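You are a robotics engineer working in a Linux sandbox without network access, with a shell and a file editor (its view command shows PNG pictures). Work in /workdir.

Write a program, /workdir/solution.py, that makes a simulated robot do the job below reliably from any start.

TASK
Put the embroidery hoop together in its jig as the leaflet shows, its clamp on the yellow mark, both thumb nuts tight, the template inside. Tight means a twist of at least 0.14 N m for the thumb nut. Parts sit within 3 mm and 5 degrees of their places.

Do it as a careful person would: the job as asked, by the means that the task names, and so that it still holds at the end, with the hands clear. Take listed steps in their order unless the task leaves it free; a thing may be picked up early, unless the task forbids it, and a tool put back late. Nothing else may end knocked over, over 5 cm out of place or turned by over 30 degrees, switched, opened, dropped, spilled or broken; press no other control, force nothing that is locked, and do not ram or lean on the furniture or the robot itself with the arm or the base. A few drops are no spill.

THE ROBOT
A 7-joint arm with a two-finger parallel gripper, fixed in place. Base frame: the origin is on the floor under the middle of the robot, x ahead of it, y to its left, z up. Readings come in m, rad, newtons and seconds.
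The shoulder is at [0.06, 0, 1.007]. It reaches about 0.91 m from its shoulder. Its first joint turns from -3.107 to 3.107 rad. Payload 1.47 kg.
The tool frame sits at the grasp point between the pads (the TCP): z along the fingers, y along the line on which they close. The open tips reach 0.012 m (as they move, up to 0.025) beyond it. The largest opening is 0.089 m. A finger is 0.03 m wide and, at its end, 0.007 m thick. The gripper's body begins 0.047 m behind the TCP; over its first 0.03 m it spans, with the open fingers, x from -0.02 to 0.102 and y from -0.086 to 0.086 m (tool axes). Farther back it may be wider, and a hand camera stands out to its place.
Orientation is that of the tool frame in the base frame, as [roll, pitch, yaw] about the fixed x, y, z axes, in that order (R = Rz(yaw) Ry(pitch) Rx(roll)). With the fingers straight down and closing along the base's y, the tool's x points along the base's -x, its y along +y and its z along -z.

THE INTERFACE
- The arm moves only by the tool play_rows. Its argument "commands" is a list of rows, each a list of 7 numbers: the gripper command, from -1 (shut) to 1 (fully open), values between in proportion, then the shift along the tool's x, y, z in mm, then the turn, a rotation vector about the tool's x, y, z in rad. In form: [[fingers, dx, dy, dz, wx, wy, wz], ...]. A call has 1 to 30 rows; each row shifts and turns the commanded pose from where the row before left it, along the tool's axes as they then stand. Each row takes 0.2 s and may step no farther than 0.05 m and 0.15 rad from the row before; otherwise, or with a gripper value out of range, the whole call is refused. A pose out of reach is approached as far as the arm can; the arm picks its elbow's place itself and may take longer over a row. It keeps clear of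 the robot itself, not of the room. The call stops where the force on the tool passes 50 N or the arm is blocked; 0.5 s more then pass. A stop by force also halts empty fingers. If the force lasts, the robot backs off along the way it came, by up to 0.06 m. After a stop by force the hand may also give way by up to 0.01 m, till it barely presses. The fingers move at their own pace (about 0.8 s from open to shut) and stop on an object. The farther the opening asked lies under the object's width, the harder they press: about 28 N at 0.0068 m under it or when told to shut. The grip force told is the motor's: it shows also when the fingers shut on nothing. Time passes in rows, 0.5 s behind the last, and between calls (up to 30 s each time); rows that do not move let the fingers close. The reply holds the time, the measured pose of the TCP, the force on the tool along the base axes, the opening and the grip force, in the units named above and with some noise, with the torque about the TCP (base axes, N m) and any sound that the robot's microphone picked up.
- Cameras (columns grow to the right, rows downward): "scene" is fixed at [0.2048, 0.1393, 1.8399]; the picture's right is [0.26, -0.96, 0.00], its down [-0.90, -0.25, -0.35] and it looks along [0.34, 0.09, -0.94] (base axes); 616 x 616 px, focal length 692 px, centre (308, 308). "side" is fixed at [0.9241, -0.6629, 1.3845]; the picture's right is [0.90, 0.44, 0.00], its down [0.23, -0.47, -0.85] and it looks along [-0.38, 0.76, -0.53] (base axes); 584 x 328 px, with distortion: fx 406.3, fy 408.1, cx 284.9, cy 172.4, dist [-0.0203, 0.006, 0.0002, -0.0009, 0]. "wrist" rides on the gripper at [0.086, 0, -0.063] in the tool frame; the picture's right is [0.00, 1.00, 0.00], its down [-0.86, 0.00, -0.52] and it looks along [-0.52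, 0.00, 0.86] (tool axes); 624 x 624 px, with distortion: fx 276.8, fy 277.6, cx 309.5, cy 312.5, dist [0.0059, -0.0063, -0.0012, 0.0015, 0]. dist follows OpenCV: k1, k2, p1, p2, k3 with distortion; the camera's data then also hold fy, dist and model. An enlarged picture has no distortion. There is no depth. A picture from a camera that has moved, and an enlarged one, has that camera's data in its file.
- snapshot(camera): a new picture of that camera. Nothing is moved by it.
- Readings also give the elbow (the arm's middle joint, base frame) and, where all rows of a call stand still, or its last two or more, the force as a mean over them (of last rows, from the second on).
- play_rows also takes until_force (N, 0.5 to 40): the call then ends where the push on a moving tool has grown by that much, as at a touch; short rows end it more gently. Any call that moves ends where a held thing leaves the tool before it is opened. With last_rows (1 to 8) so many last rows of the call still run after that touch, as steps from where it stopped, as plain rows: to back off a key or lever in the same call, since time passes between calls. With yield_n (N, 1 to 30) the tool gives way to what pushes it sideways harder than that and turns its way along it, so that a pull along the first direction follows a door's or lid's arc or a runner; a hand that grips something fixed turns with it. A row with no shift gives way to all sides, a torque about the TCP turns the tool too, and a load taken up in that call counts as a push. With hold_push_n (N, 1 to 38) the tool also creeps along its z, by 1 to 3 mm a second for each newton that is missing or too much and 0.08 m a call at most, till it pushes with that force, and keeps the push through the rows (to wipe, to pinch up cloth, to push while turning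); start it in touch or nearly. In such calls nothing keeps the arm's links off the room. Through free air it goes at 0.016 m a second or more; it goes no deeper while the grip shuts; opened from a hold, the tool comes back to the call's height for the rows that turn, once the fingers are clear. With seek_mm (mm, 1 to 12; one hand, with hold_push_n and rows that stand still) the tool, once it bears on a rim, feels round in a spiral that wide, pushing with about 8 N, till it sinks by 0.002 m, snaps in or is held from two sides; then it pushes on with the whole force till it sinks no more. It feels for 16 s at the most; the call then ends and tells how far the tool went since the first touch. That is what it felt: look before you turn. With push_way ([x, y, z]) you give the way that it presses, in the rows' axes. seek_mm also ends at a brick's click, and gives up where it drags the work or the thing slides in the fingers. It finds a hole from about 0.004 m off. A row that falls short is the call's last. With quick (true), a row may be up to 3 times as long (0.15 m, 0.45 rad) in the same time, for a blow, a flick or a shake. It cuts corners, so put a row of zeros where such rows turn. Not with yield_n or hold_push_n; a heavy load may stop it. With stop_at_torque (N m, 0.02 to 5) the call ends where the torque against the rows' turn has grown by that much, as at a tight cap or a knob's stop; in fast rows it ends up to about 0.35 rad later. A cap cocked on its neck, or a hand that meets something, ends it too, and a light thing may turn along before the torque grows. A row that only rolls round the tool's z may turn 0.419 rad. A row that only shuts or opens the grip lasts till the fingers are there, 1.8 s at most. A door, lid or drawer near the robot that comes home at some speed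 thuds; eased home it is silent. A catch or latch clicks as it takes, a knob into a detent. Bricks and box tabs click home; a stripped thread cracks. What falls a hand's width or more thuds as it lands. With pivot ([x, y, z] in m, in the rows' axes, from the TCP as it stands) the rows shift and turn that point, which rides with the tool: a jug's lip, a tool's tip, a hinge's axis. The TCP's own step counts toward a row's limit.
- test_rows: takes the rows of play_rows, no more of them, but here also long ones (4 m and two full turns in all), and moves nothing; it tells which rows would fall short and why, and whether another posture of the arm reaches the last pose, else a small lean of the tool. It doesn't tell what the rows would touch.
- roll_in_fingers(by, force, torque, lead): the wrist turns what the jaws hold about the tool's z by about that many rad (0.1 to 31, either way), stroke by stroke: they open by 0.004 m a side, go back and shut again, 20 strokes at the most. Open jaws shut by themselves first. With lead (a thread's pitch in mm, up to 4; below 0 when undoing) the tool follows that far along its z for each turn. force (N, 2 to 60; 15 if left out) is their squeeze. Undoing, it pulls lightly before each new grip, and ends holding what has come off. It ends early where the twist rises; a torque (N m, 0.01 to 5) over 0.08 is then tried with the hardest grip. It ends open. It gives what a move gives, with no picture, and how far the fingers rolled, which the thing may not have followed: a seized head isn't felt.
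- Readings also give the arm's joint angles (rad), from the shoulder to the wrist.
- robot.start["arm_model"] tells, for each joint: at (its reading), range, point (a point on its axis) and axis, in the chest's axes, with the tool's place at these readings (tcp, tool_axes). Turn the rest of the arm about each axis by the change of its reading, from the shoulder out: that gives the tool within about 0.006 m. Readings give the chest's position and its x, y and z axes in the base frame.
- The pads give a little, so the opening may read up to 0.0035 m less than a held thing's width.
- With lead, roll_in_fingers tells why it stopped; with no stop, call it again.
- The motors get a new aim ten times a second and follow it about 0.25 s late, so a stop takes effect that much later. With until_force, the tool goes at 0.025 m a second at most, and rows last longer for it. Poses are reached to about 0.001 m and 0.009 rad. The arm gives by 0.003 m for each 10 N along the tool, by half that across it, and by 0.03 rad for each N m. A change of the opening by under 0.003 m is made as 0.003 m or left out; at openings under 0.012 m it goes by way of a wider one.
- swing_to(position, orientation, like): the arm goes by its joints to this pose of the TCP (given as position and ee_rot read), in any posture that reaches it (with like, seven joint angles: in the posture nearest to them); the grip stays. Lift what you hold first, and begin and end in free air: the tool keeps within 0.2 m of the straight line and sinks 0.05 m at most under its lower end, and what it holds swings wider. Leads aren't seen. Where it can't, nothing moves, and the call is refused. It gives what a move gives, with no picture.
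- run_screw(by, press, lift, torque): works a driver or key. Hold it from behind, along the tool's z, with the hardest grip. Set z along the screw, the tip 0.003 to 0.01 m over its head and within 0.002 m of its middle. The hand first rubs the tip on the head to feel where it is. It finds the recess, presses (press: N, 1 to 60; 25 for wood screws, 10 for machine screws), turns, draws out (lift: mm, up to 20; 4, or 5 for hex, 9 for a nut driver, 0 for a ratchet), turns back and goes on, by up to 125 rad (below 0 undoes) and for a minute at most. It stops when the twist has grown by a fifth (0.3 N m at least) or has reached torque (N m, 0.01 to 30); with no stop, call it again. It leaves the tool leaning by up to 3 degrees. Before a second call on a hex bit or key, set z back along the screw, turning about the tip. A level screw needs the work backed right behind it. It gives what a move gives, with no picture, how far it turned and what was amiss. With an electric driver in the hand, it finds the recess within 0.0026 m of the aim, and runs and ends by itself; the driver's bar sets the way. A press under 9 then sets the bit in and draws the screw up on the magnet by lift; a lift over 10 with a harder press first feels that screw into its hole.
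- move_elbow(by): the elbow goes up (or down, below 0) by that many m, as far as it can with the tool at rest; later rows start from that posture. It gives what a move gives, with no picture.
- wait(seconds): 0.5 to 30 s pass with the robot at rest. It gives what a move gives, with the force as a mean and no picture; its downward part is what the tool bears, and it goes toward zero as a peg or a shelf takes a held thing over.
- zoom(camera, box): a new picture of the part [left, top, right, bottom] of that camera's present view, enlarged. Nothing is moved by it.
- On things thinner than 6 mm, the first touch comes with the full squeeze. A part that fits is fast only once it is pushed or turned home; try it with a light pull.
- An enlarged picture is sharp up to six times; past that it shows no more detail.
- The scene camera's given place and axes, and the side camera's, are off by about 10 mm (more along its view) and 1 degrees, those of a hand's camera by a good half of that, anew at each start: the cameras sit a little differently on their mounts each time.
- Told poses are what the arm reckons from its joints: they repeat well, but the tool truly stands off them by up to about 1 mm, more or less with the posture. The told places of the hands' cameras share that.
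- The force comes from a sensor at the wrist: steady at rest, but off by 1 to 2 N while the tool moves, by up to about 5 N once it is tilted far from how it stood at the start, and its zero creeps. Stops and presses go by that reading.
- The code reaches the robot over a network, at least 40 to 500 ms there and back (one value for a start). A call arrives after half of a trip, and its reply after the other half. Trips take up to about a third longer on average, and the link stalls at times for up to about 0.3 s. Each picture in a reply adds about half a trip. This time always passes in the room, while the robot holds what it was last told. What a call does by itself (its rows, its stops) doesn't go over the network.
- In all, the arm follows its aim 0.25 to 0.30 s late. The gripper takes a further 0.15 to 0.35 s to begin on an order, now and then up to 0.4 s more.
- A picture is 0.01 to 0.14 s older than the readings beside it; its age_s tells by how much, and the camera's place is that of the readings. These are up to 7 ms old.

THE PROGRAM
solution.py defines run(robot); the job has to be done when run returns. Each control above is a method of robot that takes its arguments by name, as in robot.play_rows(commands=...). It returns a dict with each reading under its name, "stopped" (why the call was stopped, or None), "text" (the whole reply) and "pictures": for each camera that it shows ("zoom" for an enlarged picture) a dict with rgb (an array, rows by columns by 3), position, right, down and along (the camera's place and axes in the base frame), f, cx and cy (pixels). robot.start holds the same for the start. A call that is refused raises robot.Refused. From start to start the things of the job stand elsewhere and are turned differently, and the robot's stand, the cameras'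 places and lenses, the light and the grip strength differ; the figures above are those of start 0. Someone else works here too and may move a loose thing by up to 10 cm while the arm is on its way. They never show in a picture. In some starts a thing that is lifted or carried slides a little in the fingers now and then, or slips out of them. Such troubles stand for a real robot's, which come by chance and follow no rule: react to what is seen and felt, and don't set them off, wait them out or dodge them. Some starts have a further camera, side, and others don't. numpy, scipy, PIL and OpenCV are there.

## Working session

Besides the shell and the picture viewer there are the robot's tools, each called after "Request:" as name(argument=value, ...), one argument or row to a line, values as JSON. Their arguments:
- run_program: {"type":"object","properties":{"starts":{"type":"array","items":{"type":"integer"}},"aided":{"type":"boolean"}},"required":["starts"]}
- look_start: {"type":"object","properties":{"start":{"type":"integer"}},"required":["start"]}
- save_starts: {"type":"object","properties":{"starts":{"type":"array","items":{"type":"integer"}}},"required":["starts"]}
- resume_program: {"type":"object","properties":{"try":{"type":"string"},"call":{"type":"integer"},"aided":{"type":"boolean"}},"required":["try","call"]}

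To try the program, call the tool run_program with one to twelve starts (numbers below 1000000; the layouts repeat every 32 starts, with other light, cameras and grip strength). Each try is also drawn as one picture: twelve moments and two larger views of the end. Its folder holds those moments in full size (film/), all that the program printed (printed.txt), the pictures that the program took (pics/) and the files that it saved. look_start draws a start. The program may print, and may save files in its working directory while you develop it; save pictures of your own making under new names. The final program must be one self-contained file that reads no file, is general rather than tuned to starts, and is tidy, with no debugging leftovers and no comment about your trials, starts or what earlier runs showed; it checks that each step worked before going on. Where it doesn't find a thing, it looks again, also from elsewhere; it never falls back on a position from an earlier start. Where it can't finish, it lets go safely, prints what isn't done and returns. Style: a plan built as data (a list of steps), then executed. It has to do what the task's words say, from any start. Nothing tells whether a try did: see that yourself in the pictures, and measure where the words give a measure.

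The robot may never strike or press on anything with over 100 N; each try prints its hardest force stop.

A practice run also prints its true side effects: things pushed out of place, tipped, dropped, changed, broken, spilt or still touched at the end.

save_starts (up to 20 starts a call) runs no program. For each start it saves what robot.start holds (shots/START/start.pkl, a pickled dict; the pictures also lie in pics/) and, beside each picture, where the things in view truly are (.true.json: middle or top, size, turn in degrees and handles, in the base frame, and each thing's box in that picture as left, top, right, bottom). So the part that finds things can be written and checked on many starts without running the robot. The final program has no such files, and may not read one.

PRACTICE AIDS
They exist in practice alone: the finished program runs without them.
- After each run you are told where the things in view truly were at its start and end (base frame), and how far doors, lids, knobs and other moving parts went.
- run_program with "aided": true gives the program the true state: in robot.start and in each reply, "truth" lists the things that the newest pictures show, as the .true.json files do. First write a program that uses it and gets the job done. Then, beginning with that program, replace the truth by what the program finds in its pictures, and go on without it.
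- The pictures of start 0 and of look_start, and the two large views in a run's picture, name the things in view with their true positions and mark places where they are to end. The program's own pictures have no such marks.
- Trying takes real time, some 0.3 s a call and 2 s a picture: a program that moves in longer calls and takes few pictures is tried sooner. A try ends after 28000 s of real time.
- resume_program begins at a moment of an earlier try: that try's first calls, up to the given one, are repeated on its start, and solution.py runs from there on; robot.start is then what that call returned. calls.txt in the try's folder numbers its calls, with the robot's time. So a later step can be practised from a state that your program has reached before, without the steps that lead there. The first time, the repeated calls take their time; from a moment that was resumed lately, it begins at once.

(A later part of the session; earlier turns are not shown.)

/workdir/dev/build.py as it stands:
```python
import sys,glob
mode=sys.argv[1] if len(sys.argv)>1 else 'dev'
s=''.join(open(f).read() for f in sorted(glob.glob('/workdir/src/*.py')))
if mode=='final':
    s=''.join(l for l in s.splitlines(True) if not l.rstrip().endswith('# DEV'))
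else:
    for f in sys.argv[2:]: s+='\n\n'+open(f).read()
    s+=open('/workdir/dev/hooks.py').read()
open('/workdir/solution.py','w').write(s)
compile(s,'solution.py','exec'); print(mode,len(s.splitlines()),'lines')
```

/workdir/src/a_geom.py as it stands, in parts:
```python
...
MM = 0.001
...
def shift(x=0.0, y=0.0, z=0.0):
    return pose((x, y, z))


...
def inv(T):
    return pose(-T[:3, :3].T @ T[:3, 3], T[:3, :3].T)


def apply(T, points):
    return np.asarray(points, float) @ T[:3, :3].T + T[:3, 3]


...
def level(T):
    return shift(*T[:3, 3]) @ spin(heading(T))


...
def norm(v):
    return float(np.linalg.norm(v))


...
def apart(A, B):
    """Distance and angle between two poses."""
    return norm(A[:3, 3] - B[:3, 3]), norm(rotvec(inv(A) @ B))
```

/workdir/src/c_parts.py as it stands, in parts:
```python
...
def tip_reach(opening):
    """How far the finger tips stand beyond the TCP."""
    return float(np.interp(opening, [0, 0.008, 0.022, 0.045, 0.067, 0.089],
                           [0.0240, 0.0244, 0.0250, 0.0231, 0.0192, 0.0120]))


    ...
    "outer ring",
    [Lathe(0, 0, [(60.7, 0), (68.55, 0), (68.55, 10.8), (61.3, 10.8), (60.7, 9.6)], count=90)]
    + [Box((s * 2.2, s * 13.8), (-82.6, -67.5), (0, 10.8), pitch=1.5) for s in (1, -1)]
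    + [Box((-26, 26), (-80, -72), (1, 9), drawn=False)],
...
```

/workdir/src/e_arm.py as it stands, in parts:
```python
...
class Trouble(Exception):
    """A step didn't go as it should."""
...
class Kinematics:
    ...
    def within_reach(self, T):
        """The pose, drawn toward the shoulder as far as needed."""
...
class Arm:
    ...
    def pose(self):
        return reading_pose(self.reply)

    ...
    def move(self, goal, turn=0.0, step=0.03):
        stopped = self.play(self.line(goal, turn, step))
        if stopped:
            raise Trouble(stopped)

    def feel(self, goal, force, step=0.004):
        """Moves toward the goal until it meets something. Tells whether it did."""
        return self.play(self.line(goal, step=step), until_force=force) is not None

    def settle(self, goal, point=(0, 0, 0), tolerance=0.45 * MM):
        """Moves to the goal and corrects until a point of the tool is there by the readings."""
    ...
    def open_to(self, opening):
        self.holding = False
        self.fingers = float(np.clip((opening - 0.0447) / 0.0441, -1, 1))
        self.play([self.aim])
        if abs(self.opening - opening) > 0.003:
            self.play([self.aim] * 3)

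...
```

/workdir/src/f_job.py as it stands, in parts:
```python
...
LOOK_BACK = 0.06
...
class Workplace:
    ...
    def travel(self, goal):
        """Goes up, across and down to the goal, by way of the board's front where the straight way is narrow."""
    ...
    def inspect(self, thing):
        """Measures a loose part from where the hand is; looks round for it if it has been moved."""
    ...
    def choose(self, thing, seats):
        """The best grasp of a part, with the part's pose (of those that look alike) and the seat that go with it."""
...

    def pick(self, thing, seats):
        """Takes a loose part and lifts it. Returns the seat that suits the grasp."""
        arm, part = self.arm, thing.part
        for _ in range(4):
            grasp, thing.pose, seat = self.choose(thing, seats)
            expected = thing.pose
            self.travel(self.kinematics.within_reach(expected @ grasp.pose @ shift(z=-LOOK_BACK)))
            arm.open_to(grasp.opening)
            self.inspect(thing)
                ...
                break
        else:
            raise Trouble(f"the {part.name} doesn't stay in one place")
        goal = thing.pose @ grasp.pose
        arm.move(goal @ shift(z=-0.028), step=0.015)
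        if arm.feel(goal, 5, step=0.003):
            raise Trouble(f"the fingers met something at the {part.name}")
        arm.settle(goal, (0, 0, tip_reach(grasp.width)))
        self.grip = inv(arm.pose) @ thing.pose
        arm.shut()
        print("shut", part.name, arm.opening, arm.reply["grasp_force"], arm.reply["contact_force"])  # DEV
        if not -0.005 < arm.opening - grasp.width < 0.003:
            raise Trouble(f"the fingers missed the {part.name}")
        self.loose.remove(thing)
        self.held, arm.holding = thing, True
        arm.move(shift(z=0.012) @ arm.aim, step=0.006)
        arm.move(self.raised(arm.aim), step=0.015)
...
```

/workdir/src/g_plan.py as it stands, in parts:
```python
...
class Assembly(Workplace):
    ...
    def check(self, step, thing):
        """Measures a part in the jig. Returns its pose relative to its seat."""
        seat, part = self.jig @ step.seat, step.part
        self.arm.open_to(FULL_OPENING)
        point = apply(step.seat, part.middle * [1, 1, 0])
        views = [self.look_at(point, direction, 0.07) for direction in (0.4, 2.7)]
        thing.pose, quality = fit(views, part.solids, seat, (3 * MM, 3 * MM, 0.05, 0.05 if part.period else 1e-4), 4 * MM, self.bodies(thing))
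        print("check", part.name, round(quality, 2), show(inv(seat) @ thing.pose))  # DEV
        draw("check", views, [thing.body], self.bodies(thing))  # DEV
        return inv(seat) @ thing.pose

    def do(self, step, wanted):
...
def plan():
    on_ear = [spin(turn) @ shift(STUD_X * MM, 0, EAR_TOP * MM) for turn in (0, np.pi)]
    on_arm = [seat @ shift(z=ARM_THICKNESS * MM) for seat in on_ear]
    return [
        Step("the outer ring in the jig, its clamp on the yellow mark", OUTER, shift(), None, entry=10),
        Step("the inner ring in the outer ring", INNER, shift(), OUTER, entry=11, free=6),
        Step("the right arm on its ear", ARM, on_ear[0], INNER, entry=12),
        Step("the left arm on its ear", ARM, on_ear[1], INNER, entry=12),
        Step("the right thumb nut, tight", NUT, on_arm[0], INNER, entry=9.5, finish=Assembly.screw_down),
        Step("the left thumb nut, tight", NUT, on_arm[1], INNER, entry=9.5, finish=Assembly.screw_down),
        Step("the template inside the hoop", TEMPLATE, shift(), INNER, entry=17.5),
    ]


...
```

```bash
cd /workdir; python - <<'EOF'
p='/workdir/src/c_parts.py'; s=open(p).read()
s=s.replace("[(60.7, 0), (68.55, 0), (68.55, 10.8), (61.3, 10.8), (60.7, 9.6)]","[(60.7, 0.4), (68.55, 0.4), (68.55, 10.8), (60.7, 10.8)]").replace("(-82.6, -67.5), (0, 10.8)","(-82.6, -67.5), (0.4, 10.8)")
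open(p,'w').write(s)
p='/workdir/src/g_plan.py'; s=open(p).read()
s=s.replace('''        return inv(seat) @ thing.pose
''','''        thing.pose = seat @ level(inv(seat) @ thing.pose)
        thing.pose[2, 3] = seat[2, 3]
''').replace("entry=11, free=6","entry=11, free=6.5")
open(p,'w').write(s)
EOF
python dev/build.py dev; cat > dev/pr.sh <<'EOF'
#!/bin/bash
# condensed print of a run
grep -v "^   (ov" /workdir/runs/$1*/printed.txt | grep -v "^calibration\|^survey" | grep -v "play_rows>.*force on the tool changed" | sed 's/stopped in row \([0-9]*\): the force.*got/touch@\1/' | cut -c1-${2:-200}
EOF
chmod +x dev/pr.sh
```

```text
dev 1349 lines
```

Request:
run_program(
  starts=[0],
)

```text
start 0: the program ran to its end; ended at 68 s after 35 calls; force stops 0; side effects: hoop outer is still touched; picture: runs/008_start0/film.png
truly, at the start (base frame, m): outer ring middle [0.295, 0.266, 0.751], turned 42.0 degrees; inner ring middle [0.893, 0.023, 0.761], turned 137.0 degrees; hoop arm middle [0.636, -0.064, 0.769], turned -45.0 degrees; hoop arm middle [0.68, -0.021, 0.769], turned -45.0 degrees; centring template middle [0.472, 0.522, 0.76], turned 153.0 degrees; thumb nut middle [0.55, 0.034, 0.754], turned 116.0 degrees; thumb nut middle [0.434, 0.362, 0.754], turned 17.0 degrees; arm rest middle [0.658, -0.043, 0.753], turned -45.0 degrees
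truly, at the end (base frame, m): outer ring middle [0.358, 0.261, 0.751], turned 41.0 degrees; inner ring middle [0.893, 0.023, 0.761], turned 137.0 degrees; hoop arm middle [0.636, -0.064, 0.769], turned -45.0 degrees; hoop arm middle [0.68, -0.021, 0.769], turned -45.0 degrees; centring template middle [0.472, 0.522, 0.76], turned 153.0 degrees; thumb nut middle [0.55, 0.034, 0.754], turned 116.0 degrees; thumb nut middle [0.434, 0.362, 0.754], turned 17.0 degrees; orange banded cone middle [0.168, 0.419, 0.787], turned 115.0 degrees; hoop jig middle [0.61, 0.242, 0.763], turned -45.0 degrees; purple banded cone middle [0.224, 0.474, 0.787], turned -105.0 degrees; hoop board middle [0.633, 0.265, 0.743], turned -45.0 degrees; pink banded cone middle [0.113, 0.474, 0.787], turned 45.0 degrees; teal banded cone middle [0.168, 0.529, 0.787], turned -175.0 degrees; order label middle [0.276, 0.594, 0.815], turned -45.0 degrees; label feeder middle [0.294, 0.612, 0.777], turned -45.0 degrees; arm rest middle [0.658, -0.043, 0.753], turned -45.0 degrees
calibration view 0.88
calibration view 0.85
calibration view 0.82
calibration view 0.86
calibration view 0.86
calibration view 0.85
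jig [0.6119 0.2436 0.7623] -45.01 mount [ 90.7   1.2 -71.7] [0.88, 0.85, 0.82, 0.82, 0.89, 0.85]
== the outer ring in the jig, its clamp on the yellow mark
survey hoop arm 0.99 [202.50 -140.00 -1.20 | 0.00 0.00 0.00]
survey hoop arm 0.97 [202.50 -200.00 -1.20 | 0.00 0.00 0.00]
survey thumb nut 0.95 [107.50 -190.00 -16.00 | 0.00 0.00 0.00]
survey thumb nut 0.94 [-205.00 -42.50 -16.00 | 0.00 0.00 0.00]
survey template 0.93 [-295.00 97.50 -16.00 | 0.00 0.00 0.00]
survey outer ring 0.9 [-247.50 -207.50 -16.00 | 0.00 0.00 85.00]
survey inner ring 0.84 [355.00 42.50 -16.00 | 0.00 0.00 0.00]
choose outer ring 0.99 lean 0.0 at [  0.  -70.6  26.4] rolls -0.03 1.15
measure outer ring 0.83 [-247.05 -207.79 -15.79 | 0.06 0.09 87.24]
   (ov 1)
   <35 play_rows> time: 67.7 / contact_force: [-0.1, -0.2, 0.8] / moment: [0.0, 0.01, 0.0] / width: 0.0361 / grasp_force: 0.2 / stopped in row 10: the force on the tool changed by as much as was asked; the commanded pose now lies on the row's line, as far along as the tool got
Traceback (most recent call last):
  File "solution.py", line 1344, in run
    _run(robot)
    ~~~~^^^^^^^
  File "solution.py", line 1300, in run
    job.do(step, [s.part for s in steps[k:]])
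    ~~~~~~^^^^^^^^^^^^^^^^^^^^^^^^^^^^^^^^^^^
  File "solution.py", line 1270, in do
    seat = self.pick(thing, [shift(z=step.free) @ S for S in self.seats(step)])
  File "solution.py", line 1148, in pick
    raise Trouble(f"the fingers met something at the {part.name}")
<run_path>.Trouble: the fingers met something at the outer ring
calls 36 cpu 16
```

```bash
cd /workdir; dev/pr.sh 008 650
```

```text
jig [0.6119 0.2436 0.7623] -45.01 mount [ 90.7   1.2 -71.7] [0.88, 0.85, 0.82, 0.82, 0.89, 0.85]
== the outer ring in the jig, its clamp on the yellow mark
choose outer ring 0.99 lean 0.0 at [  0.  -70.6  26.4] rolls -0.03 1.15
measure outer ring 0.83 [-247.05 -207.79 -15.79 | 0.06 0.09 87.24]
Traceback (most recent call last):
  File "solution.py", line 1344, in run
    _run(robot)
    ~~~~^^^^^^^
  File "solution.py", line 1300, in run
    job.do(step, [s.part for s in steps[k:]])
    ~~~~~~^^^^^^^^^^^^^^^^^^^^^^^^^^^^^^^^^^^
  File "solution.py", line 1270, in do
    seat = self.pick(thing, [shift(z=step.free) @ S for S in self.seats(step)])
  File "solution.py", line 1148, in pick
    raise Trouble(f"the fingers met something at the {part.name}")
<run_path>.Trouble: the fingers met something at the outer ring
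calls 36 cpu 16
```

View /workdir/runs/008_start0/film.png

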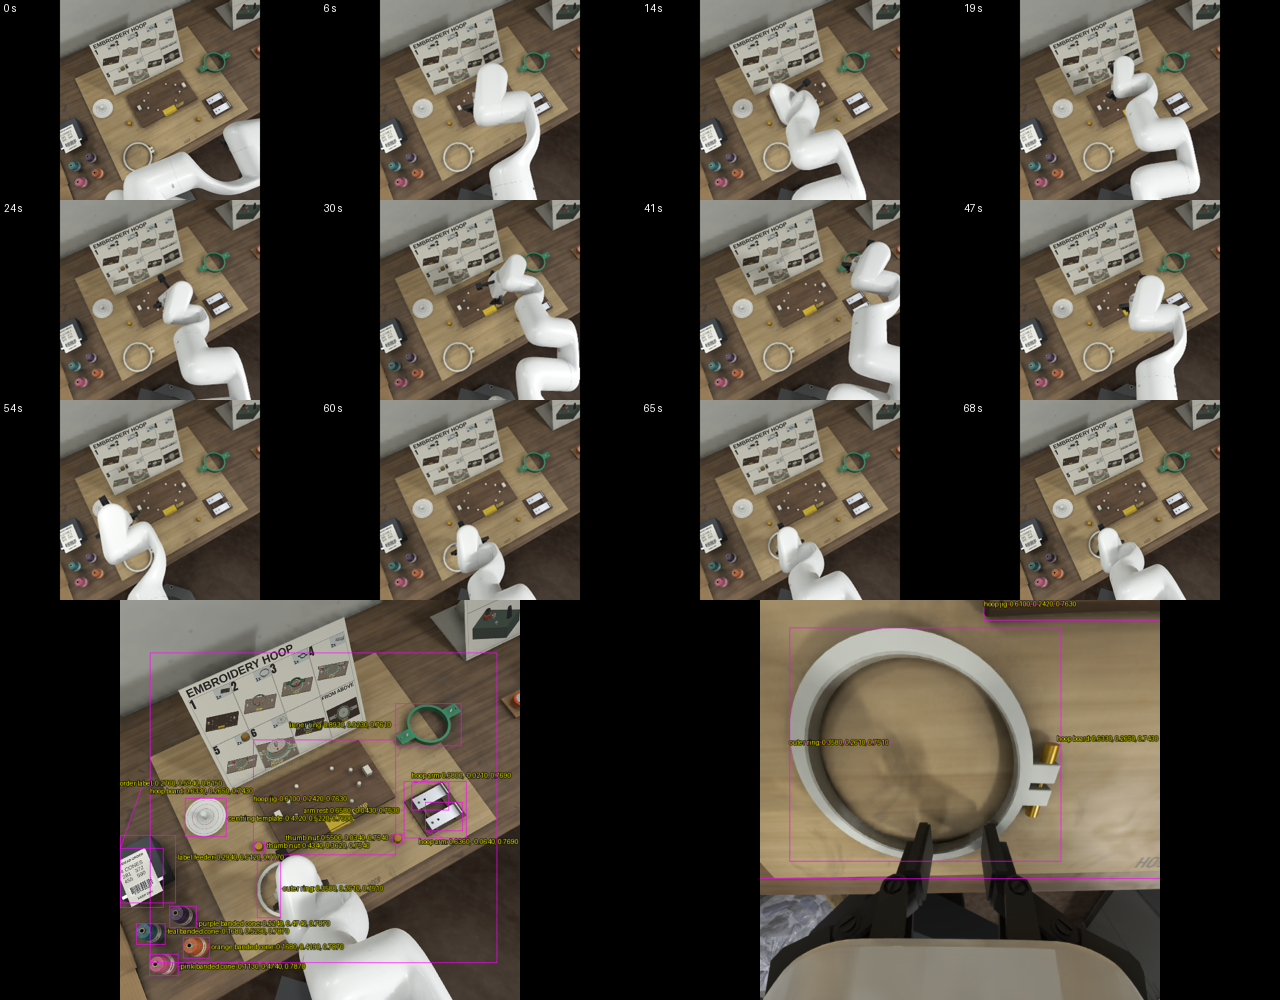

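```bash
cd /workdir; tail -12 runs/008_start0/calls.txt | cut -c1-220; ls runs/008_start0/film; ls -la --time-style=full-iso runs/008_start0 | head
```

```text
24 48.5 s wait
25 48.7 s snapshot
26 53.5 s play_rows
27 54.6 s wait
28 54.8 s snapshot
29 59.6 s play_rows
30 61.5 s play_rows
31 62.6 s wait
32 62.8 s snapshot
33 63.0 s zoom
34 65.0 s play_rows
35 67.7 s play_rows
00_0s.png
01_6s.png
02_14s.png
03_19s.png
04_24s.png
05_30s.png
06_41s.png
07_47s.png
08_54s.png
09_60s.png
10_65s.png
11_68s.png
total 7640
drwxr-xr-x 4 agent agent    4096 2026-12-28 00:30:47.517966796 +0000 .
drwxr-xr-x 9 agent agent    4096 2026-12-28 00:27:37.917958799 +0000 ..
-rw-r--r-- 1 agent agent     623 1970-01-01 00:00:00.000000000 +0000 calls.txt
drwxr-xr-x 2 agent agent    4096 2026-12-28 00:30:47.509966796 +0000 film
-rw-r--r-- 1 agent agent 1130821 1970-01-01 00:00:00.000000000 +0000 film.png
-rw-r--r-- 1 agent agent 6503930 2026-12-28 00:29:31.392934246 +0000 log.pkl
-rw-r--r-- 1 agent agent   90621 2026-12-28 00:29:22.193112716 +0000 ov_001_measure.jpg
drwxr-xr-x 2 agent agent    4096 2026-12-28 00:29:22.007784603 +0000 pics
-rw-r--r-- 1 agent agent    1697 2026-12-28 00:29:31.389963585 +0000 printed.txt
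```

```bash
cd /workdir
python - <<'EOF'
p='/workdir/src/f_job.py'; s=open(p).read()
a=s.index('    def pick(self'); b=s.index('        self.grip = inv(arm.pose) @ thing.pose')
s=s[:a]+'''    def reach_for(self, thing, seats):
        """Brings the open fingers round a loose part. Returns the grasp and the seat that suits it."""
        arm = self.arm

        def still_there(tolerance):
            expected = thing.pose
            self.inspect(thing)
            return np.linalg.norm(apply(thing.pose, grasp.pose[:3, 3]) - apply(expected, grasp.pose[:3, 3])) < tolerance \\
                and apart(expected, thing.pose)[1] < 12 * tolerance

        for _ in range(5):
            grasp, thing.pose, seat = self.choose(thing, seats)
            self.travel(self.kinematics.within_reach(thing.pose @ grasp.pose @ shift(z=-LOOK_BACK)))
            arm.open_to(grasp.opening)
            if not still_there(8 * MM):
                continue
            goal = thing.pose @ grasp.pose
            arm.move(goal @ shift(z=-0.035), step=0.015)
            if not arm.feel(goal, 5, step=0.003) and still_there(2.5 * MM):
                arm.settle(thing.pose @ grasp.pose, (0, 0, tip_reach(grasp.width)))
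                return grasp, seat
            arm.move(arm.aim @ shift(z=-0.035), step=0.012)
        raise Trouble(f"the fingers don't get round the {thing.part.name}")

    def pick(self, thing, seats):
        """Takes a loose part and lifts it. Returns the seat that suits the grasp."""
        arm, part = self.arm, thing.part
        grasp, seat = self.reach_for(thing, seats)
'''+s[b:]
open(p,'w').write(s)
EOF
python dev/build.py dev
```

```text
dev 1358 lines
```

Request:
run_program(
  starts=[0,7],
)

```text
start 0: the program ran to its end; ended at 137 s after 86 calls; force stops 0; side effects: hoop inner is still touched; picture: runs/009_start0/film.png
truly, at the start (base frame, m): outer ring middle [0.295, 0.266, 0.751], turned 42.0 degrees; inner ring middle [0.893, 0.023, 0.761], turned 137.0 degrees; hoop arm middle [0.636, -0.064, 0.769], turned -45.0 degrees; hoop arm middle [0.68, -0.021, 0.769], turned -45.0 degrees; centring template middle [0.472, 0.522, 0.76], turned 153.0 degrees; thumb nut middle [0.55, 0.034, 0.754], turned 116.0 degrees; thumb nut middle [0.434, 0.362, 0.754], turned 17.0 degrees; arm rest middle [0.658, -0.043, 0.753], turned -45.0 degrees
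truly, at the end (base frame, m): outer ring middle [0.607, 0.238, 0.767], turned -45.0 degrees; inner ring middle [0.883, 0.028, 0.822], turned 147.0 degrees; hoop arm middle [0.636, -0.064, 0.769], turned -45.0 degrees; hoop arm middle [0.68, -0.021, 0.769], turned -45.0 degrees; centring template middle [0.472, 0.522, 0.76], turned 153.0 degrees; thumb nut middle [0.55, 0.034, 0.754], turned 116.0 degrees; thumb nut middle [0.434, 0.362, 0.754], turned 17.0 degrees; arm rest middle [0.658, -0.043, 0.753], turned -45.0 degrees; new drive wheel middle [1.036, -0.209, 0.768], turned 45.0 degrees; peg block middle [1.036, -0.209, 0.753], turned -45.0 degrees; hoop jig middle [0.61, 0.242, 0.763], turned -45.0 degrees; hoop board middle [0.633, 0.265, 0.743], turned -45.0 degrees; leaflet middle [0.773, 0.406, 0.879], turned -45.0 degrees
0.84
calibration view 0.86
calibration view 0.87
calibration view 0.8
jig [0.6119 0.2436 0.7622] -45.04 mount [ 90.6   1.3 -71.7] [0.89, 0.86, 0.84, 0.87, 0.83, 0.81]
== the outer ring in the jig, its clamp on the yellow mark
survey hoop arm 0.99 [202.50 -140.00 -1.20 | 0.00 0.00 0.00]
survey hoop arm 0.98 [202.50 -200.00 -1.20 | 0.00 0.00 0.00]
survey thumb nut 0.95 [107.50 -190.00 -16.00 | 0.00 0.00 0.00]
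survey thumb nut 0.95 [-205.00 -42.50 -16.00 | 0.00 0.00 0.00]
survey template 0.93 [-295.00 97.50 -16.00 | 0.00 0.00 0.00]
survey outer ring 0.91 [-247.50 -207.50 -16.00 | 0.00 0.00 85.00]
survey inner ring 0.84 [352.50 42.50 -16.00 | 0.00 0.00 0.00]
choose outer ring 0.99 lean 0.0 at [  0.  -70.6  26.4] rolls -0.03 1.15
measure outer ring 0.85 [-246.83 -207.83 -15.72 | 0.08 0.11 87.21]
   (ov 1)
measure outer ring 0.75 [-246.76 -207.74 -15.75 | 0.07 0.11 87.26]
   (ov 2)
shut outer ring 0.0241 28.1 [-0.2, -0.1, 0.6]
grip outer ring 0.86 change [-0.10 0.49 -0.03 | 0.07 -0.07 -0.10] w 0.0241
   (ov 3)
grip outer ring 0.89 change [-0.02 0.04 -0.12 | 0.24 0.24 -0.30] w 0.0241
   (ov 4)
base 0.9 [0.13 0.15 0.06 | 0.00 -0.01 -0.00]
   (ov 5)
above [0.22 0.13 13.28 | 0.13 -0.08 -0.21]
lowered [0.59 0.38 -0.04 | 0.36 0.04 -0.21] None [-0.1, -0.6, 1.4] [0.29, -0.06, -0.02]
check outer ring 0.84 [0.67 -0.10 0.42 | 0.15 0.02 0.50]
   (ov 6)
== the inner ring in the outer ring
choose inner ring 3.12 lean 0.45 at [  5.3 -57.1  34.3] rolls 0.41 0.81
measure inner ring 0.86 [354.88 42.99 -15.71 | 0.11 0.03 2.30]
   (ov 7)
measure inner ring 0.86 [354.98 43.09 -15.77 | 0.04 0.03 2.18]
   (ov 8)
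shut inner ring 0.0076 27.7 [-0.3, -0.1, 0.2]
grip inner ring 0.06 change [0.16 0.69 -0.42 | 0.19 -1.89 -1.10] w 0.0076
   (ov 9)
Traceback (most recent call last):
  File "solution.py", line 1353, in run
    _run(robot)
    ~~~~^^^^^^^
  File "solution.py", line 1309, in run
    job.do(step, [s.part for s in steps[k:]])
    ~~~~~~^^^^^^^^^^^^^^^^^^^^^^^^^^^^^^^^^^^
  File "solution.py", line 1279, in do
    seat = self.pick(thing, [shift(z=step.free) @ S for S in self.seats(step)])
  File "solution.py", line 1168, in pick
    self.measure_grip(self.pictures_of(apply(arm.pose @ self.grip, part.corners)))
    ~~~~~~~~~~~~~~~~~^^^^^^^^^^^^^^^^^^^^^^^^^^^^^^^^^^^^^^^^^^^^^^^^^^^^^^^^^^^^^
  File "solution.py", line 1181, in measure_grip
    raise Dropped(f"the {part.name} doesn't show in the fingers")
<run_path>.Dropped: the inner ring doesn't show in the fingers
calls 87 cpu 21

start 7: the program ran to its end; ended at 641 s after 275 calls; force stops 0; side effects: none; picture: runs/009_start7/film.png
truly, at the start (base frame, m): outer ring middle [0.224, 0.446, 0.751], turned 144.0 degrees; inner ring middle [0.714, 0.119, 0.761], turned -53.0 degrees; hoop arm middle [0.53, 0.042, 0.769], turned -45.0 degrees; hoop arm middle [0.573, 0.086, 0.769], turned -45.0 degrees; centring template middle [0.32, 0.575, 0.76], turned 47.0 degrees; thumb nut middle [0.25, 0.276, 0.754], turned -116.0 degrees; thumb nut middle [0.474, 0.2, 0.754], turned 123.0 degrees; hoop jig middle [0.504, 0.349, 0.763], turned -45.0 degrees; hoop board middle [0.527, 0.371, 0.743], turned -45.0 degrees; arm rest middle [0.552, 0.064, 0.753], turned -45.0 degrees; leaflet middle [0.667, 0.512, 0.879], turned -45.0 degrees
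truly, at the end (base frame, m): outer ring middle [0.501, 0.344, 0.767], turned -46.0 degrees; inner ring middle [0.506, 0.349, 0.777], turned -46.0 degrees; hoop arm middle [0.431, 0.425, 0.787], turned 136.0 degrees; hoop arm middle [0.581, 0.274, 0.787], turned -44.0 degrees; centring template middle [0.32, 0.575, 0.76], turned 47.0 degrees; thumb nut middle [0.251, 0.276, 0.754], turned -115.0 degrees; thumb nut middle [0.558, 0.296, 0.79], turned -50.0 degrees; hoop jig middle [0.504, 0.349, 0.763], turned -45.0 degrees; hoop board middle [0.527, 0.371, 0.743], turned -45.0 degrees; orange banded cone middle [0.062, 0.525, 0.787], turned 115.0 degrees; purple banded cone middle [0.117, 0.58, 0.787], turned -105.0 degrees; arm rest middle [0.552, 0.064, 0.753], turned -45.0 degrees; pink banded cone middle [0.007, 0.58, 0.787], turned 45.0 degrees; teal banded cone middle [0.062, 0.635, 0.787], turned -175.0 degrees; order label middle [0.17, 0.7, 0.815], turned -45.0 degrees; label feeder middle [0.188, 0.718, 0.777], turned -45.0 degrees
truly, parts that move: order carton right wall turns from 90 (shut) to 0 (open) degrees: 2 at the start, 2 to 2 on the way, 2 at the end
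 'the twist at the wrist rose to the torque asked for', 'time': 583.4, 'position': [0.5577, 0.2962, 0.8145], 'ee_rot': [-3.115, 0.028, -2.118], 'contact_force': [0.0, -0.2, -0.1], 'mean force': [0.07, 0.15, -0.08], 'moment': [0.04, 0.01, 0.0], 'width': 0.0326, 'grasp_force': 0.0, 'fingers rolled': 8.884, 'strokes': 5}
nut 0.97 [0.82 -0.21 0.48 | 0.21 0.14 -30.47]
   (ov 38)
   <250 roll_in_fingers> time: 598.5 / contact_force: [0.3, 0.2, 0.2] / mean force: [0.19, 0.03, 0.24] / moment: [-0.01, 0.07, 0.0] / width: 0.0326 / grasp_force: 0.1 / fingers rolled: 0.017 / strokes: 2 / stopped: the twist at the wrist rose to the torque asked for
rolled [0.48 -1.19 32.23 | -135.39 115.40 0.73] [0.876, 0.555, -0.382, 1.796, 0.262, 0.805, 2.567] {'stopped': 'the twist at the wrist rose to the torque asked for', 'time': 598.5, 'position': [0.5578, 0.2965, 0.8145], 'ee_rot': [-3.119, 0.03, -2.196], 'contact_force': [0.3, 0.2, 0.2], 'mean force': [0.19, 0.03, 0.24], 'moment': [-0.01, 0.07, 0.0], 'width': 0.0326, 'grasp_force': 0.1, 'fingers rolled': 0.017, 'strokes': 2}
nut 0.95 [0.87 -0.16 0.11 | 0.47 0.12 -30.47]
   (ov 39)
check thumb nut 0.91 [1.02 -1.03 0.59 | -0.50 -0.20 0.00]
   (ov 40)
== the left thumb nut, tight
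choose thumb nut 0.11 lean 0.0 at [ 0.   0.  29.8] rolls 0.17 -1.04
measure thumb nut 0.98 [-128.49 -233.35 -16.02 | -0.01 0.00 0.00]
   (ov 41)
measure thumb nut 0.97 [-128.66 -233.64 -16.03 | -0.01 0.00 -0.00]
   (ov 42)
shut thumb nut 0.0218 24.9 [0.4, 0.2, 0.1]
   <275 play_rows> time: 640.7 / contact_force: [0.4, 0.4, 0.1] / moment: [-0.05, 0.07, 0.0] / width: 0.0 / grasp_force: 19.0 / stopped in row 5: the held thing left the tool; the commanded pose is now the measured one
Traceback (most recent call last):
  File "solution.py", line 1353, in run
    _run(robot)
    ~~~~^^^^^^^
  File "solution.py", line 1309, in run
    job.do(step, [s.part for s in steps[k:]])
    ~~~~~~^^^^^^^^^^^^^^^^^^^^^^^^^^^^^^^^^^^
  File "solution.py", line 1279, in do
    seat = self.pick(thing, [shift(z=step.free) @ S for S in self.seats(step)])
  File "solution.py", line 1166, in pick
    arm.move(shift(z=0.012) @ arm.aim, step=0.006)
    ~~~~~~~~^^^^^^^^^^^^^^^^^^^^^^^^^^^^^^^^^^^^^^
  File "solution.py", line 842, in move
    stopped = self.play(self.line(goal, turn, step))
  File "solution.py", line 829, in play
    raise Dropped(stopped)
<run_path>.Dropped: stopped in row 5: the held thing left the tool; the commanded pose is now the measured one
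calls 276 cpu 27
```

```bash
cd /workdir; dev/pr.sh 009 650
```

```text
/workdir/runs/009_start0/printed.txt:calibration view 0.9
/workdir/runs/009_start0/printed.txt:calibration view 0.86
/workdir/runs/009_start0/printed.txt:calibration view 0.84
/workdir/runs/009_start0/printed.txt:calibration view 0.86
/workdir/runs/009_start0/printed.txt:calibration view 0.87
/workdir/runs/009_start0/printed.txt:calibration view 0.8
/workdir/runs/009_start0/printed.txt:jig [0.6119 0.2436 0.7622] -45.04 mount [ 90.6   1.3 -71.7] [0.89, 0.86, 0.84, 0.87, 0.83, 0.81]
/workdir/runs/009_start0/printed.txt:== the outer ring in the jig, its clamp on the yellow mark
/workdir/runs/009_start0/printed.txt:survey hoop arm 0.99 [202.50 -140.00 -1.20 | 0.00 0.00 0.00]
/workdir/runs/009_start0/printed.txt:survey hoop arm 0.98 [202.50 -200.00 -1.20 | 0.00 0.00 0.00]
/workdir/runs/009_start0/printed.txt:survey thumb nut 0.95 [107.50 -190.00 -16.00 | 0.00 0.00 0.00]
/workdir/runs/009_start0/printed.txt:survey thumb nut 0.95 [-205.00 -42.50 -16.00 | 0.00 0.00 0.00]
/workdir/runs/009_start0/printed.txt:survey template 0.93 [-295.00 97.50 -16.00 | 0.00 0.00 0.00]
/workdir/runs/009_start0/printed.txt:survey outer ring 0.91 [-247.50 -207.50 -16.00 | 0.00 0.00 85.00]
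/workdir/runs/009_start0/printed.txt:survey inner ring 0.84 [352.50 42.50 -16.00 | 0.00 0.00 0.00]
/workdir/runs/009_start0/printed.txt:choose outer ring 0.99 lean 0.0 at [  0.  -70.6  26.4] rolls -0.03 1.15
/workdir/runs/009_start0/printed.txt:measure outer ring 0.85 [-246.83 -207.83 -15.72 | 0.08 0.11 87.21]
/workdir/runs/009_start0/printed.txt:measure outer ring 0.75 [-246.76 -207.74 -15.75 | 0.07 0.11 87.26]
/workdir/runs/009_start0/printed.txt:shut outer ring 0.0241 28.1 [-0.2, -0.1, 0.6]
/workdir/runs/009_start0/printed.txt:grip outer ring 0.86 change [-0.10 0.49 -0.03 | 0.07 -0.07 -0.10] w 0.0241
/workdir/runs/009_start0/printed.txt:grip outer ring 0.89 change [-0.02 0.04 -0.12 | 0.24 0.24 -0.30] w 0.0241
/workdir/runs/009_start0/printed.txt:base 0.9 [0.13 0.15 0.06 | 0.00 -0.01 -0.00]
/workdir/runs/009_start0/printed.txt:above [0.22 0.13 13.28 | 0.13 -0.08 -0.21]
/workdir/runs/009_start0/printed.txt:lowered [0.59 0.38 -0.04 | 0.36 0.04 -0.21] None [-0.1, -0.6, 1.4] [0.29, -0.06, -0.02]
/workdir/runs/009_start0/printed.txt:check outer ring 0.84 [0.67 -0.10 0.42 | 0.15 0.02 0.50]
/workdir/runs/009_start0/printed.txt:== the inner ring in the outer ring
/workdir/runs/009_start0/printed.txt:choose inner ring 3.12 lean 0.45 at [  5.3 -57.1  34.3] rolls 0.41 0.81
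/workdir/runs/009_start0/printed.txt:measure inner ring 0.86 [354.88 42.99 -15.71 | 0.11 0.03 2.30]
/workdir/runs/009_start0/printed.txt:measure inner ring 0.86 [354.98 43.09 -15.77 | 0.04 0.03 2.18]
/workdir/runs/009_start0/printed.txt:shut inner ring 0.0076 27.7 [-0.3, -0.1, 0.2]
/workdir/runs/009_start0/printed.txt:grip inner ring 0.06 change [0.16 0.69 -0.42 | 0.19 -1.89 -1.10] w 0.0076
/workdir/runs/009_start0/printed.txt:Traceback (most recent call last):
/workdir/runs/009_start0/printed.txt:  File "solution.py", line 1353, in run
/workdir/runs/009_start0/printed.txt:    _run(robot)
/workdir/runs/009_start0/printed.txt:    ~~~~^^^^^^^
/workdir/runs/009_start0/printed.txt:  File "solution.py", line 1309, in run
/workdir/runs/009_start0/printed.txt:    job.do(step, [s.part for s in steps[k:]])
/workdir/runs/009_start0/printed.txt:    ~~~~~~^^^^^^^^^^^^^^^^^^^^^^^^^^^^^^^^^^^
/workdir/runs/009_start0/printed.txt:  File "solution.py", line 1279, in do
/workdir/runs/009_start0/printed.txt:    seat = self.pick(thing, [shift(z=step.free) @ S for S in self.seats(step)])
/workdir/runs/009_start0/printed.txt:  File "solution.py", line 1168, in pick
/workdir/runs/009_start0/printed.txt:    self.measure_grip(self.pictures_of(apply(arm.pose @ self.grip, part.corners)))
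/workdir/runs/009_start0/printed.txt:    ~~~~~~~~~~~~~~~~~^^^^^^^^^^^^^^^^^^^^^^^^^^^^^^^^^^^^^^^^^^^^^^^^^^^^^^^^^^^^^
/workdir/runs/009_start0/printed.txt:  File "solution.py", line 1181, in measure_grip
/workdir/runs/009_start0/printed.txt:    raise Dropped(f"the {part.name} doesn't show in the fingers")
/workdir/runs/009_start0/printed.txt:<run_path>.Dropped: the inner ring doesn't show in the fingers
/workdir/runs/009_start0/printed.txt:calls 87 cpu 21
/workdir/runs/009_start7/printed.txt:calibration view 0.88
/workdir/runs/009_start7/printed.txt:calibration view 0.85
/workdir/runs/009_start7/printed.txt:calibration view 0.85
/workdir/runs/009_start7/printed.txt:calibration view 0.88
/workdir/runs/009_start7/printed.txt:calibration view 0.84
/workdir/runs/009_start7/printed.txt:calibration view 0.88
/workdir/runs/009_start7/printed.txt:jig [0.5059 0.35   0.7621] -44.96 mount [ 86.    0.4 -73.5] [0.88, 0.87, 0.85, 0.85, 0.8, 0.88]
/workdir/runs/009_start7/printed.txt:== the outer ring in the jig, its clamp on the yellow mark
/workdir/runs/009_start7/printed.txt:survey hoop arm 0.99 [202.50 -140.00 -1.20 | 0.00 0.00 0.00]
/workdir/runs/009_start7/printed.txt:survey template 0.99 [-290.00 27.50 -16.00 | 0.00 0.00 0.00]
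/workdir/runs/009_start7/printed.txt:survey hoop arm 0.97 [202.50 -202.50 -1.20 | 0.00 0.00 0.00]
/workdir/runs/009_start7/printed.txt:survey thumb nut 0.95 [87.50 -127.50 -16.00 | 0.00 0.00 0.00]
/workdir/runs/009_start7/printed.txt:survey thumb nut 0.95 [-125.00 -230.00 -16.00 | 0.00 0.00 0.00]
/workdir/runs/009_start7/printed.txt:survey inner ring 0.89 [310.00 -17.50 -16.00 | 0.00 0.00 170.00]
/workdir/runs/009_start7/printed.txt:survey outer ring 0.89 [-265.00 -137.50 -16.00 | -0.00 -0.00 -170.00]
/workdir/runs/009_start7/printed.txt:choose outer ring 1.47 lean 0.0 at [  0.  -70.6  26.4] rolls 1.8 -1.71
/workdir/runs/009_start7/printed.txt:measure outer ring 0.81 [-266.37 -139.00 -15.88 | -0.04 -0.07 -171.51]
/workdir/runs/009_start7/printed.txt:measure outer ring 0.78 [-266.31 -138.76 -15.96 | -0.02 -0.12 -171.60]
/workdir/runs/009_start7/printed.txt:shut outer ring 0.0241 24.5 [-0.2, 0.0, -0.4]
/workdir/runs/009_start7/printed.txt:grip outer ring 0.86 change [0.24 0.60 -0.29 | 0.09 -0.24 0.19] w 0.0241
/workdir/runs/009_start7/printed.txt:grip outer ring 0.86 change [0.00 -0.13 0.11 | 0.04 -0.01 -0.09] w 0.0241
/workdir/runs/009_start7/printed.txt:base 0.9 [-0.58 0.06 -0.02 | -0.00 -0.00 -0.01]
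/workdir/runs/009_start7/printed.txt:above [-0.21 -0.22 13.74 | 0.03 -0.04 0.22]
/workdir/runs/009_start7/printed.txt:lowered [-0.23 0.36 0.17 | 0.21 -0.16 0.22] touch@15 [0.0, 0.4, 0.0] [-0.05, 0.02, 0.0]
/workdir/runs/009_start7/printed.txt:check outer ring 0.82 [-0.54 0.60 0.25 | 0.19 -0.05 0.17]
/workdir/runs/009_start7/printed.txt:== the inner ring in the outer ring
/workdir/runs/009_start7/printed.txt:choose inner ring 1.16 lean 0 at [ 19.  -52.2  30.4] rolls 0.73 1.05
/workdir/runs/009_start7/printed.txt:measure inner ring 0.92 [310.73 -16.38 -15.99 | 0.01 -0.05 -8.42]
/workdir/runs/009_start7/printed.txt:measure inner ring 0.92 [310.91 -16.37 -16.00 | -0.03 -0.06 -8.48]
/workdir/runs/009_start7/printed.txt:shut inner ring 0.0089 25.0 [-0.2, -0.2, -0.1]
/workdir/runs/009_start7/printed.txt:grip inner ring 0.98 change [-0.07 -0.11 0.09 | -0.06 -0.09 0.21] w 0.0089
/workdir/runs/009_start7/printed.txt:grip inner ring 0.91 change [0.12 -0.12 0.07 | -0.19 -0.17 -0.03] w 0.0089
/workdir/runs/009_start7/printed.txt:base 0.89 [-0.16 -0.22 0.06 | 0.02 0.03 0.17]
/workdir/runs/009_start7/printed.txt:above [0.99 0.26 7.78 | -0.09 -0.01 0.00]
/workdir/runs/009_start7/printed.txt:lowered [0.63 0.33 -0.22 | -0.09 -0.01 0.00] None [0.2, -0.1, -0.8] [-0.02, 0.05, 0.01]
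/workdir/runs/009_start7/printed.txt:check inner ring 0.83 [-0.36 0.53 0.01 | 0.05 -0.07 0.05]
/workdir/runs/009_start7/printed.txt:== the right arm on its ear
/workdir/runs/009_start7/printed.txt:choose hoop arm 0.99 lean 0 at [42.   0.  19.2] rolls -2.21 -1.89
/workdir/runs/009_start7/printed.txt:measure hoop arm 0.96 [201.74 -139.35 -1.08 | -0.00 -0.03 -0.01]
/workdir/runs/009_start7/printed.txt:measure hoop arm 0.94 [201.49 -139.16 -1.09 | -0.00 -0.05 -0.01]
/workdir/runs/009_start7/printed.txt:shut hoop arm 0.0314 24.9 [-0.3, 0.1, 0.3]
/workdir/runs/009_start7/printed.txt:grip hoop arm 0.88 change [-0.15 0.03 0.27 | 0.23 -0.04 0.03] w 0.0314
/workdir/runs/009_start7/printed.txt:grip hoop arm 0.92 change [-0.03 -0.00 -0.03 | 0.02 0.01 0.05] w 0.0314
/workdir/runs/009_start7/printed.txt:base 0.99 [-0.00 0.06 -0.00 | 0.00 -0.00 -0.03]
/workdir/runs/009_start7/printed.txt:above [-0.25 -0.00 14.80 | 0.20 -0.12 0.06]
/workdir/runs/009_start7/printed.txt:lowered [-0.27 0.70 0.14 | 0.20 -0.07 0.06] None [0.1, -0.2, 1.2] [0.0, 0.07, 0.01]
/workdir/runs/009_start7/printed.txt:check hoop arm 0.9 [-0.22 1.20 0.38 | -0.42 0.03 0.06]
/workdir/runs/009_start7/printed.txt:== the left arm on its ear
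/workdir/runs/009_start7/printed.txt:choose hoop arm 1.19 lean 0 at [42.   0.  19.2] rolls -2.29 1.66
/workdir/runs/009_start7/printed.txt:measure hoop arm 0.95 [201.75 -201.27 -1.07 | 0.00 -0.04 0.02]
/workdir/runs/009_start7/printed.txt:measure hoop arm 0.95 [201.54 -201.26 -1.12 | -0.01 -0.03 0.00]
/workdir/runs/009_start7/printed.txt:shut hoop arm 0.0318 24.1 [0.2, -0.4, 0.4]
/workdir/runs/009_start7/printed.txt:grip hoop arm 0.92 change [0.17 -0.07 0.35 | -0.39 -0.07 -0.11] w 0.0318
/workdir/runs/009_start7/printed.txt:grip hoop arm 0.76 change [0.22 0.06 -4.26 | 0.07 -2.73 -0.24] w 0.0318
/workdir/runs/009_start7/printed.txt:base 0.96 [0.00 0.43 0.02 | 0.00 0.00 0.03]
/workdir/runs/009_start7/printed.txt:above [-0.25 -0.38 15.67 | -0.17 0.32 0.08]
/workdir/runs/009_start7/printed.txt:lowered [0.57 -0.14 2.19 | -0.11 0.21 0.08] touch@16 [-0.1, -0.3, 0.5] [0.02, 0.06, 0.02]
/workdir/runs/009_start7/printed.txt:grip hoop arm 0.75 change [-0.09 -0.06 0.09 | -3.16 1.12 0.24] w 0.0318
/workdir/runs/009_start7/printed.txt:base 0.87 [-0.15 0.36 0.03 | 0.00 0.00 0.07]
/workdir/runs/009_start7/printed.txt:above [0.42 -0.08 15.71 | -0.17 0.13 0.11]
/workdir/runs/009_start7/printed.txt:lowered [-0.00 -0.70 1.72 | -0.06 0.13 0.05] touch@16 [0.0, -0.4, 0.6] [0.04, 0.07, 0.01]
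/workdir/runs/009_start7/printed.txt:grip hoop arm 0.87 change [-0.15 0.00 0.29 | 2.82 0.71 0.07] w 0.0318
/workdir/runs/009_start7/printed.txt:base 0.9 [-0.07 0.40 0.03 | -0.00 0.00 0.02]
/workdir/runs/009_start7/printed.txt:above [0.99 -1.04 15.10 | 0.12 -0.07 0.17]
/workdir/runs/009_start7/printed.txt:lowered [0.71 -0.41 0.10 | -0.05 -0.07 0.17] None [0.1, -0.5, 2.3] [0.03, 0.03, 0.0]
/workdir/runs/009_start7/printed.txt:check hoop arm 0.92 [0.85 -1.48 0.33 | 0.58 0.27 0.36]
/workdir/runs/009_start7/printed.txt:== the right thumb nut, tight
/workdir/runs/009_start7/printed.txt:choose thumb nut 0.07 lean 0.0 at [ 0.   0.  29.8] rolls 0.18 0.8
/workdir/runs/009_start7/printed.txt:measure thumb nut 0.89 [83.87 -128.22 -16.05 | -0.01 0.01 0.00]
/workdir/runs/009_start7/printed.txt:measure thumb nut 0.89 [83.26 -128.47 -16.03 | -0.01 0.01 -0.00]
/workdir/runs/009_start7/printed.txt:shut thumb nut 0.0207 24.7 [-0.3, 0.0, -0.1]
/workdir/runs/009_start7/printed.txt:grip thumb nut 0.96 change [-0.13 -0.94 -0.76 | -1.13 0.18 0.00] w 0.0207
/workdir/runs/009_start7/printed.txt:grip thumb nut 0.97 change [0.04 -0.09 0.01 | -0.22 -0.09 -0.00] w 0.0207
/workdir/runs/009_start7/printed.txt:base 0.84 [-0.70 0.00 -0.05 | 0.01 -0.01 -0.39]
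/workdir/runs/009_start7/printed.txt:above [0.09 0.08 12.03 | -0.12 -0.01 -0.18]
/workdir/runs/009_start7/printed.txt:lowered [-0.09 -0.19 6.63 | -0.12 -0.01 -0.18] touch@8 [0.2, 0.2, -0.4] [-0.03, 0.06, 0.01]
/workdir/runs/009_start7/printed.txt:grip thumb nut 0.94 change [0.20 0.31 0.28 | 0.31 -0.24 -0.00] w 0.0207
/workdir/runs/009_start7/printed.txt:   <234 roll_in_fingers> time: 433.6 / contact_force: [-0.3, 0.3, -0.1] / mean force: [-0.24, 0.29, -0.13] / moment: [-0.03, -0.04, 0.0] / width: 0.0326 / grasp_force: 0.1 / fingers rolled: 6.301 / strokes: 4
/workdir/runs/009_start7/printed.txt:rolled [-0.59 -0.70 35.73 | -172.81 -44.02 -1.27] [0.518, 0.518, 0.024, 1.792, -0.016, 0.799, 0.836] {'stopped': None, 'time': 433.6, 'position': [0.5574, 0.2976, 0.818], 'ee_rot': [-3.117, -0.021, -0.286], 'contact_force': [-0.3, 0.3, -0.1], 'mean force': [-0.24, 0.29, -0.13], 'moment': [-0.03, -0.04, 0.0], 'width': 0.0326, 'grasp_force': 0.1, 'fingers rolled': 6.301, 'strokes': 4}
/workdir/runs/009_start7/printed.txt:nut 0.95 [-0.04 -0.79 4.43 | 0.00 0.44 -30.47]
/workdir/runs/009_start7/printed.txt:   <238 roll_in_fingers> time: 465.0 / contact_force: [0.1, -0.1, 0.1] / mean force: [-0.17, 0.15, -0.09] / moment: [0.03, 0.03, 0.01] / width: 0.0326 / grasp_force: 0.0 / fingers rolled: 6.301 / strokes: 4
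/workdir/runs/009_start7/printed.txt:rolled [-0.94 -0.77 34.73 | -172.99 -42.14 -0.55] [0.52, 0.518, 0.019, 1.796, 0.002, 0.794, 0.841] {'stopped': None, 'time': 465.0, 'position': [0.5571, 0.2978, 0.817], 'ee_rot': [-3.11, -0.014, -0.307], 'contact_force': [0.1, -0.1, 0.1], 'mean force': [-0.17, 0.15, -0.09], 'moment': [0.03, 0.03, 0.01], 'width': 0.0326, 'grasp_force': 0.0, 'fingers rolled': 6.301, 'strokes': 4}
/workdir/runs/009_start7/printed.txt:nut 0.93 [-0.44 -0.69 3.68 | -0.50 0.20 -30.47]
/workdir/runs/009_start7/printed.txt:   <242 roll_in_fingers> time: 532.4 / contact_force: [0.0, 0.0, 0.3] / mean force: [-0.05, 0.0, 0.2] / moment: [0.0, 0.01, 0.01] / width: 0.0326 / grasp_force: 0.1 / fingers rolled: 18.151 / strokes: 7
/workdir/runs/009_start7/printed.txt:rolled [0.19 -0.77 32.73 | -97.90 148.91 1.45] [0.995, 0.59, -0.522, 1.784, 0.372, 0.833, 3.063] {'stopped': None, 'time': 532.4, 'position': [0.5579, 0.297, 0.815], 'ee_rot': [-3.138, 0.035, -2.763], 'contact_force': [0.0, 0.0, 0.3], 'mean force': [-0.05, 0.0, 0.2], 'moment': [0.0, 0.01, 0.01], 'width': 0.0326, 'grasp_force': 0.1, 'fingers rolled': 18.151, 'strokes': 7}
/workdir/runs/009_start7/printed.txt:nut 0.93 [0.53 -0.62 1.63 | -0.12 0.63 -30.47]
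/workdir/runs/009_start7/printed.txt:   <246 roll_in_fingers> time: 583.4 / contact_force: [0.0, -0.2, -0.1] / mean force: [0.07, 0.15, -0.08] / moment: [0.04, 0.01, 0.0] / width: 0.0326 / grasp_force: 0.0 / fingers rolled: 8.884 / strokes: 5 / stopped: the twist at the wrist rose to the torque asked for
/workdir/runs/009_start7/printed.txt:rolled [0.62 -1.47 32.23 | -139.72 109.98 0.49] [0.864, 0.552, -0.368, 1.798, 0.251, 0.801, 2.496] {'stopped': 'the twist at the wrist rose to the torque asked for', 'time': 583.4, 'position': [0.5577, 0.2962, 0.8145], 'ee_rot': [-3.115, 0.028, -2.118], 'contact_force': [0.0, -0.2, -0.1], 'mean force': [0.07, 0.15, -0.08], 'moment': [0.04, 0.01, 0.0], 'width': 0.0326, 'grasp_force': 0.0, 'fingers rolled': 8.884, 'strokes': 5}
/workdir/runs/009_start7/printed.txt:nut 0.97 [0.82 -0.21 0.48 | 0.21 0.14 -30.47]
/workdir/runs/009_start7/printed.txt:   <250 roll_in_fingers> time: 598.5 / contact_force: [0.3, 0.2, 0.2] / mean force: [0.19, 0.03, 0.24] / moment: [-0.01, 0.07, 0.0] / width: 0.0326 / grasp_force: 0.1 / fingers rolled: 0.017 / strokes: 2 / stopped: the twist at the wrist rose to the torque asked for
/workdir/runs/009_start7/printed.txt:rolled [0.48 -1.19 32.23 | -135.39 115.40 0.73] [0.876, 0.555, -0.382, 1.796, 0.262, 0.805, 2.567] {'stopped': 'the twist at the wrist rose to the torque asked for', 'time': 598.5, 'position': [0.5578, 0.2965, 0.8145], 'ee_rot': [-3.119, 0.03, -2.196], 'contact_force': [0.3, 0.2, 0.2], 'mean force': [0.19, 0.03, 0.24], 'moment': [-0.01, 0.07, 0.0], 'width': 0.0326, 'grasp_force': 0.1, 'fingers rolled': 0.017, 'strokes': 2}
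/workdir/runs/009_start7/printed.txt:nut 0.95 [0.87 -0.16 0.11 | 0.47 0.12 -30.47]
/workdir/runs/009_start7/printed.txt:check thumb nut 0.91 [1.02 -1.03 0.59 | -0.50 -0.20 0.00]
/workdir/runs/009_start7/printed.txt:== the left thumb nut, tight
/workdir/runs/009_start7/printed.txt:choose thumb nut 0.11 lean 0.0 at [ 0.   0.  29.8] rolls 0.17 -1.04
/workdir/runs/009_start7/printed.txt:measure thumb nut 0.98 [-128.49 -233.35 -16.02 | -0.01 0.00 0.00]
/workdir/runs/009_start7/printed.txt:measure thumb nut 0.97 [-128.66 -233.64 -16.03 | -0.01 0.00 -0.00]
/workdir/runs/009_start7/printed.txt:shut thumb nut 0.0218 24.9 [0.4, 0.2, 0.1]
/workdir/runs/009_start7/printed.txt:   <275 play_rows> time: 640.7 / contact_force: [0.4, 0.4, 0.1] / moment: [-0.05, 0.07, 0.0] / width: 0.0 / grasp_force: 19.0 / stopped in row 5: the held thing left the tool; the commanded pose is now the measured one
/workdir/runs/009_start7/printed.txt:Traceback (most recent call last):
/workdir/runs/009_start7/printed.txt:  File "solution.py", line 1353, in run
/workdir/runs/009_start7/printed.txt:    _run(robot)
/workdir/runs/009_start7/printed.txt:    ~~~~^^^^^^^
/workdir/runs/009_start7/printed.txt:  File "solution.py", line 1309, in run
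/workdir/runs/009_start7/printed.txt:    job.do(step, [s.part for s in steps[k:]])
/workdir/runs/009_start7/printed.txt:    ~~~~~~^^^^^^^^^^^^^^^^^^^^^^^^^^^^^^^^^^^
/workdir/runs/009_start7/printed.txt:  File "solution.py", line 1279, in do
/workdir/runs/009_start7/printed.txt:    seat = self.pick(thing, [shift(z=step.free) @ S for S in self.seats(step)])
/workdir/runs/009_start7/printed.txt:  File "solution.py", line 1166, in pick
/workdir/runs/009_start7/printed.txt:    arm.move(shift(z=0.012) @ arm.aim, step=0.006)
/workdir/runs/009_start7/printed.txt:    ~~~~~~~~^^^^^^^^^^^^^^^^^^^^^^^^^^^^^^^^^^^^^^
/workdir/runs/009_start7/printed.txt:  File "solution.py", line 842, in move
/workdir/runs/009_start7/printed.txt:    stopped = self.play(self.line(goal, turn, step))
/workdir/runs/009_start7/printed.txt:  File "solution.py", line 829, in play
/workdir/runs/009_start7/printed.txt:    raise Dropped(stopped)
/workdir/runs/009_start7/printed.txt:<run_path>.Dropped: stopped in row 5: the held thing left the tool; the commanded pose is now the measured one
/workdir/runs/009_start7/printed.txt:calls 276 cpu 27
```

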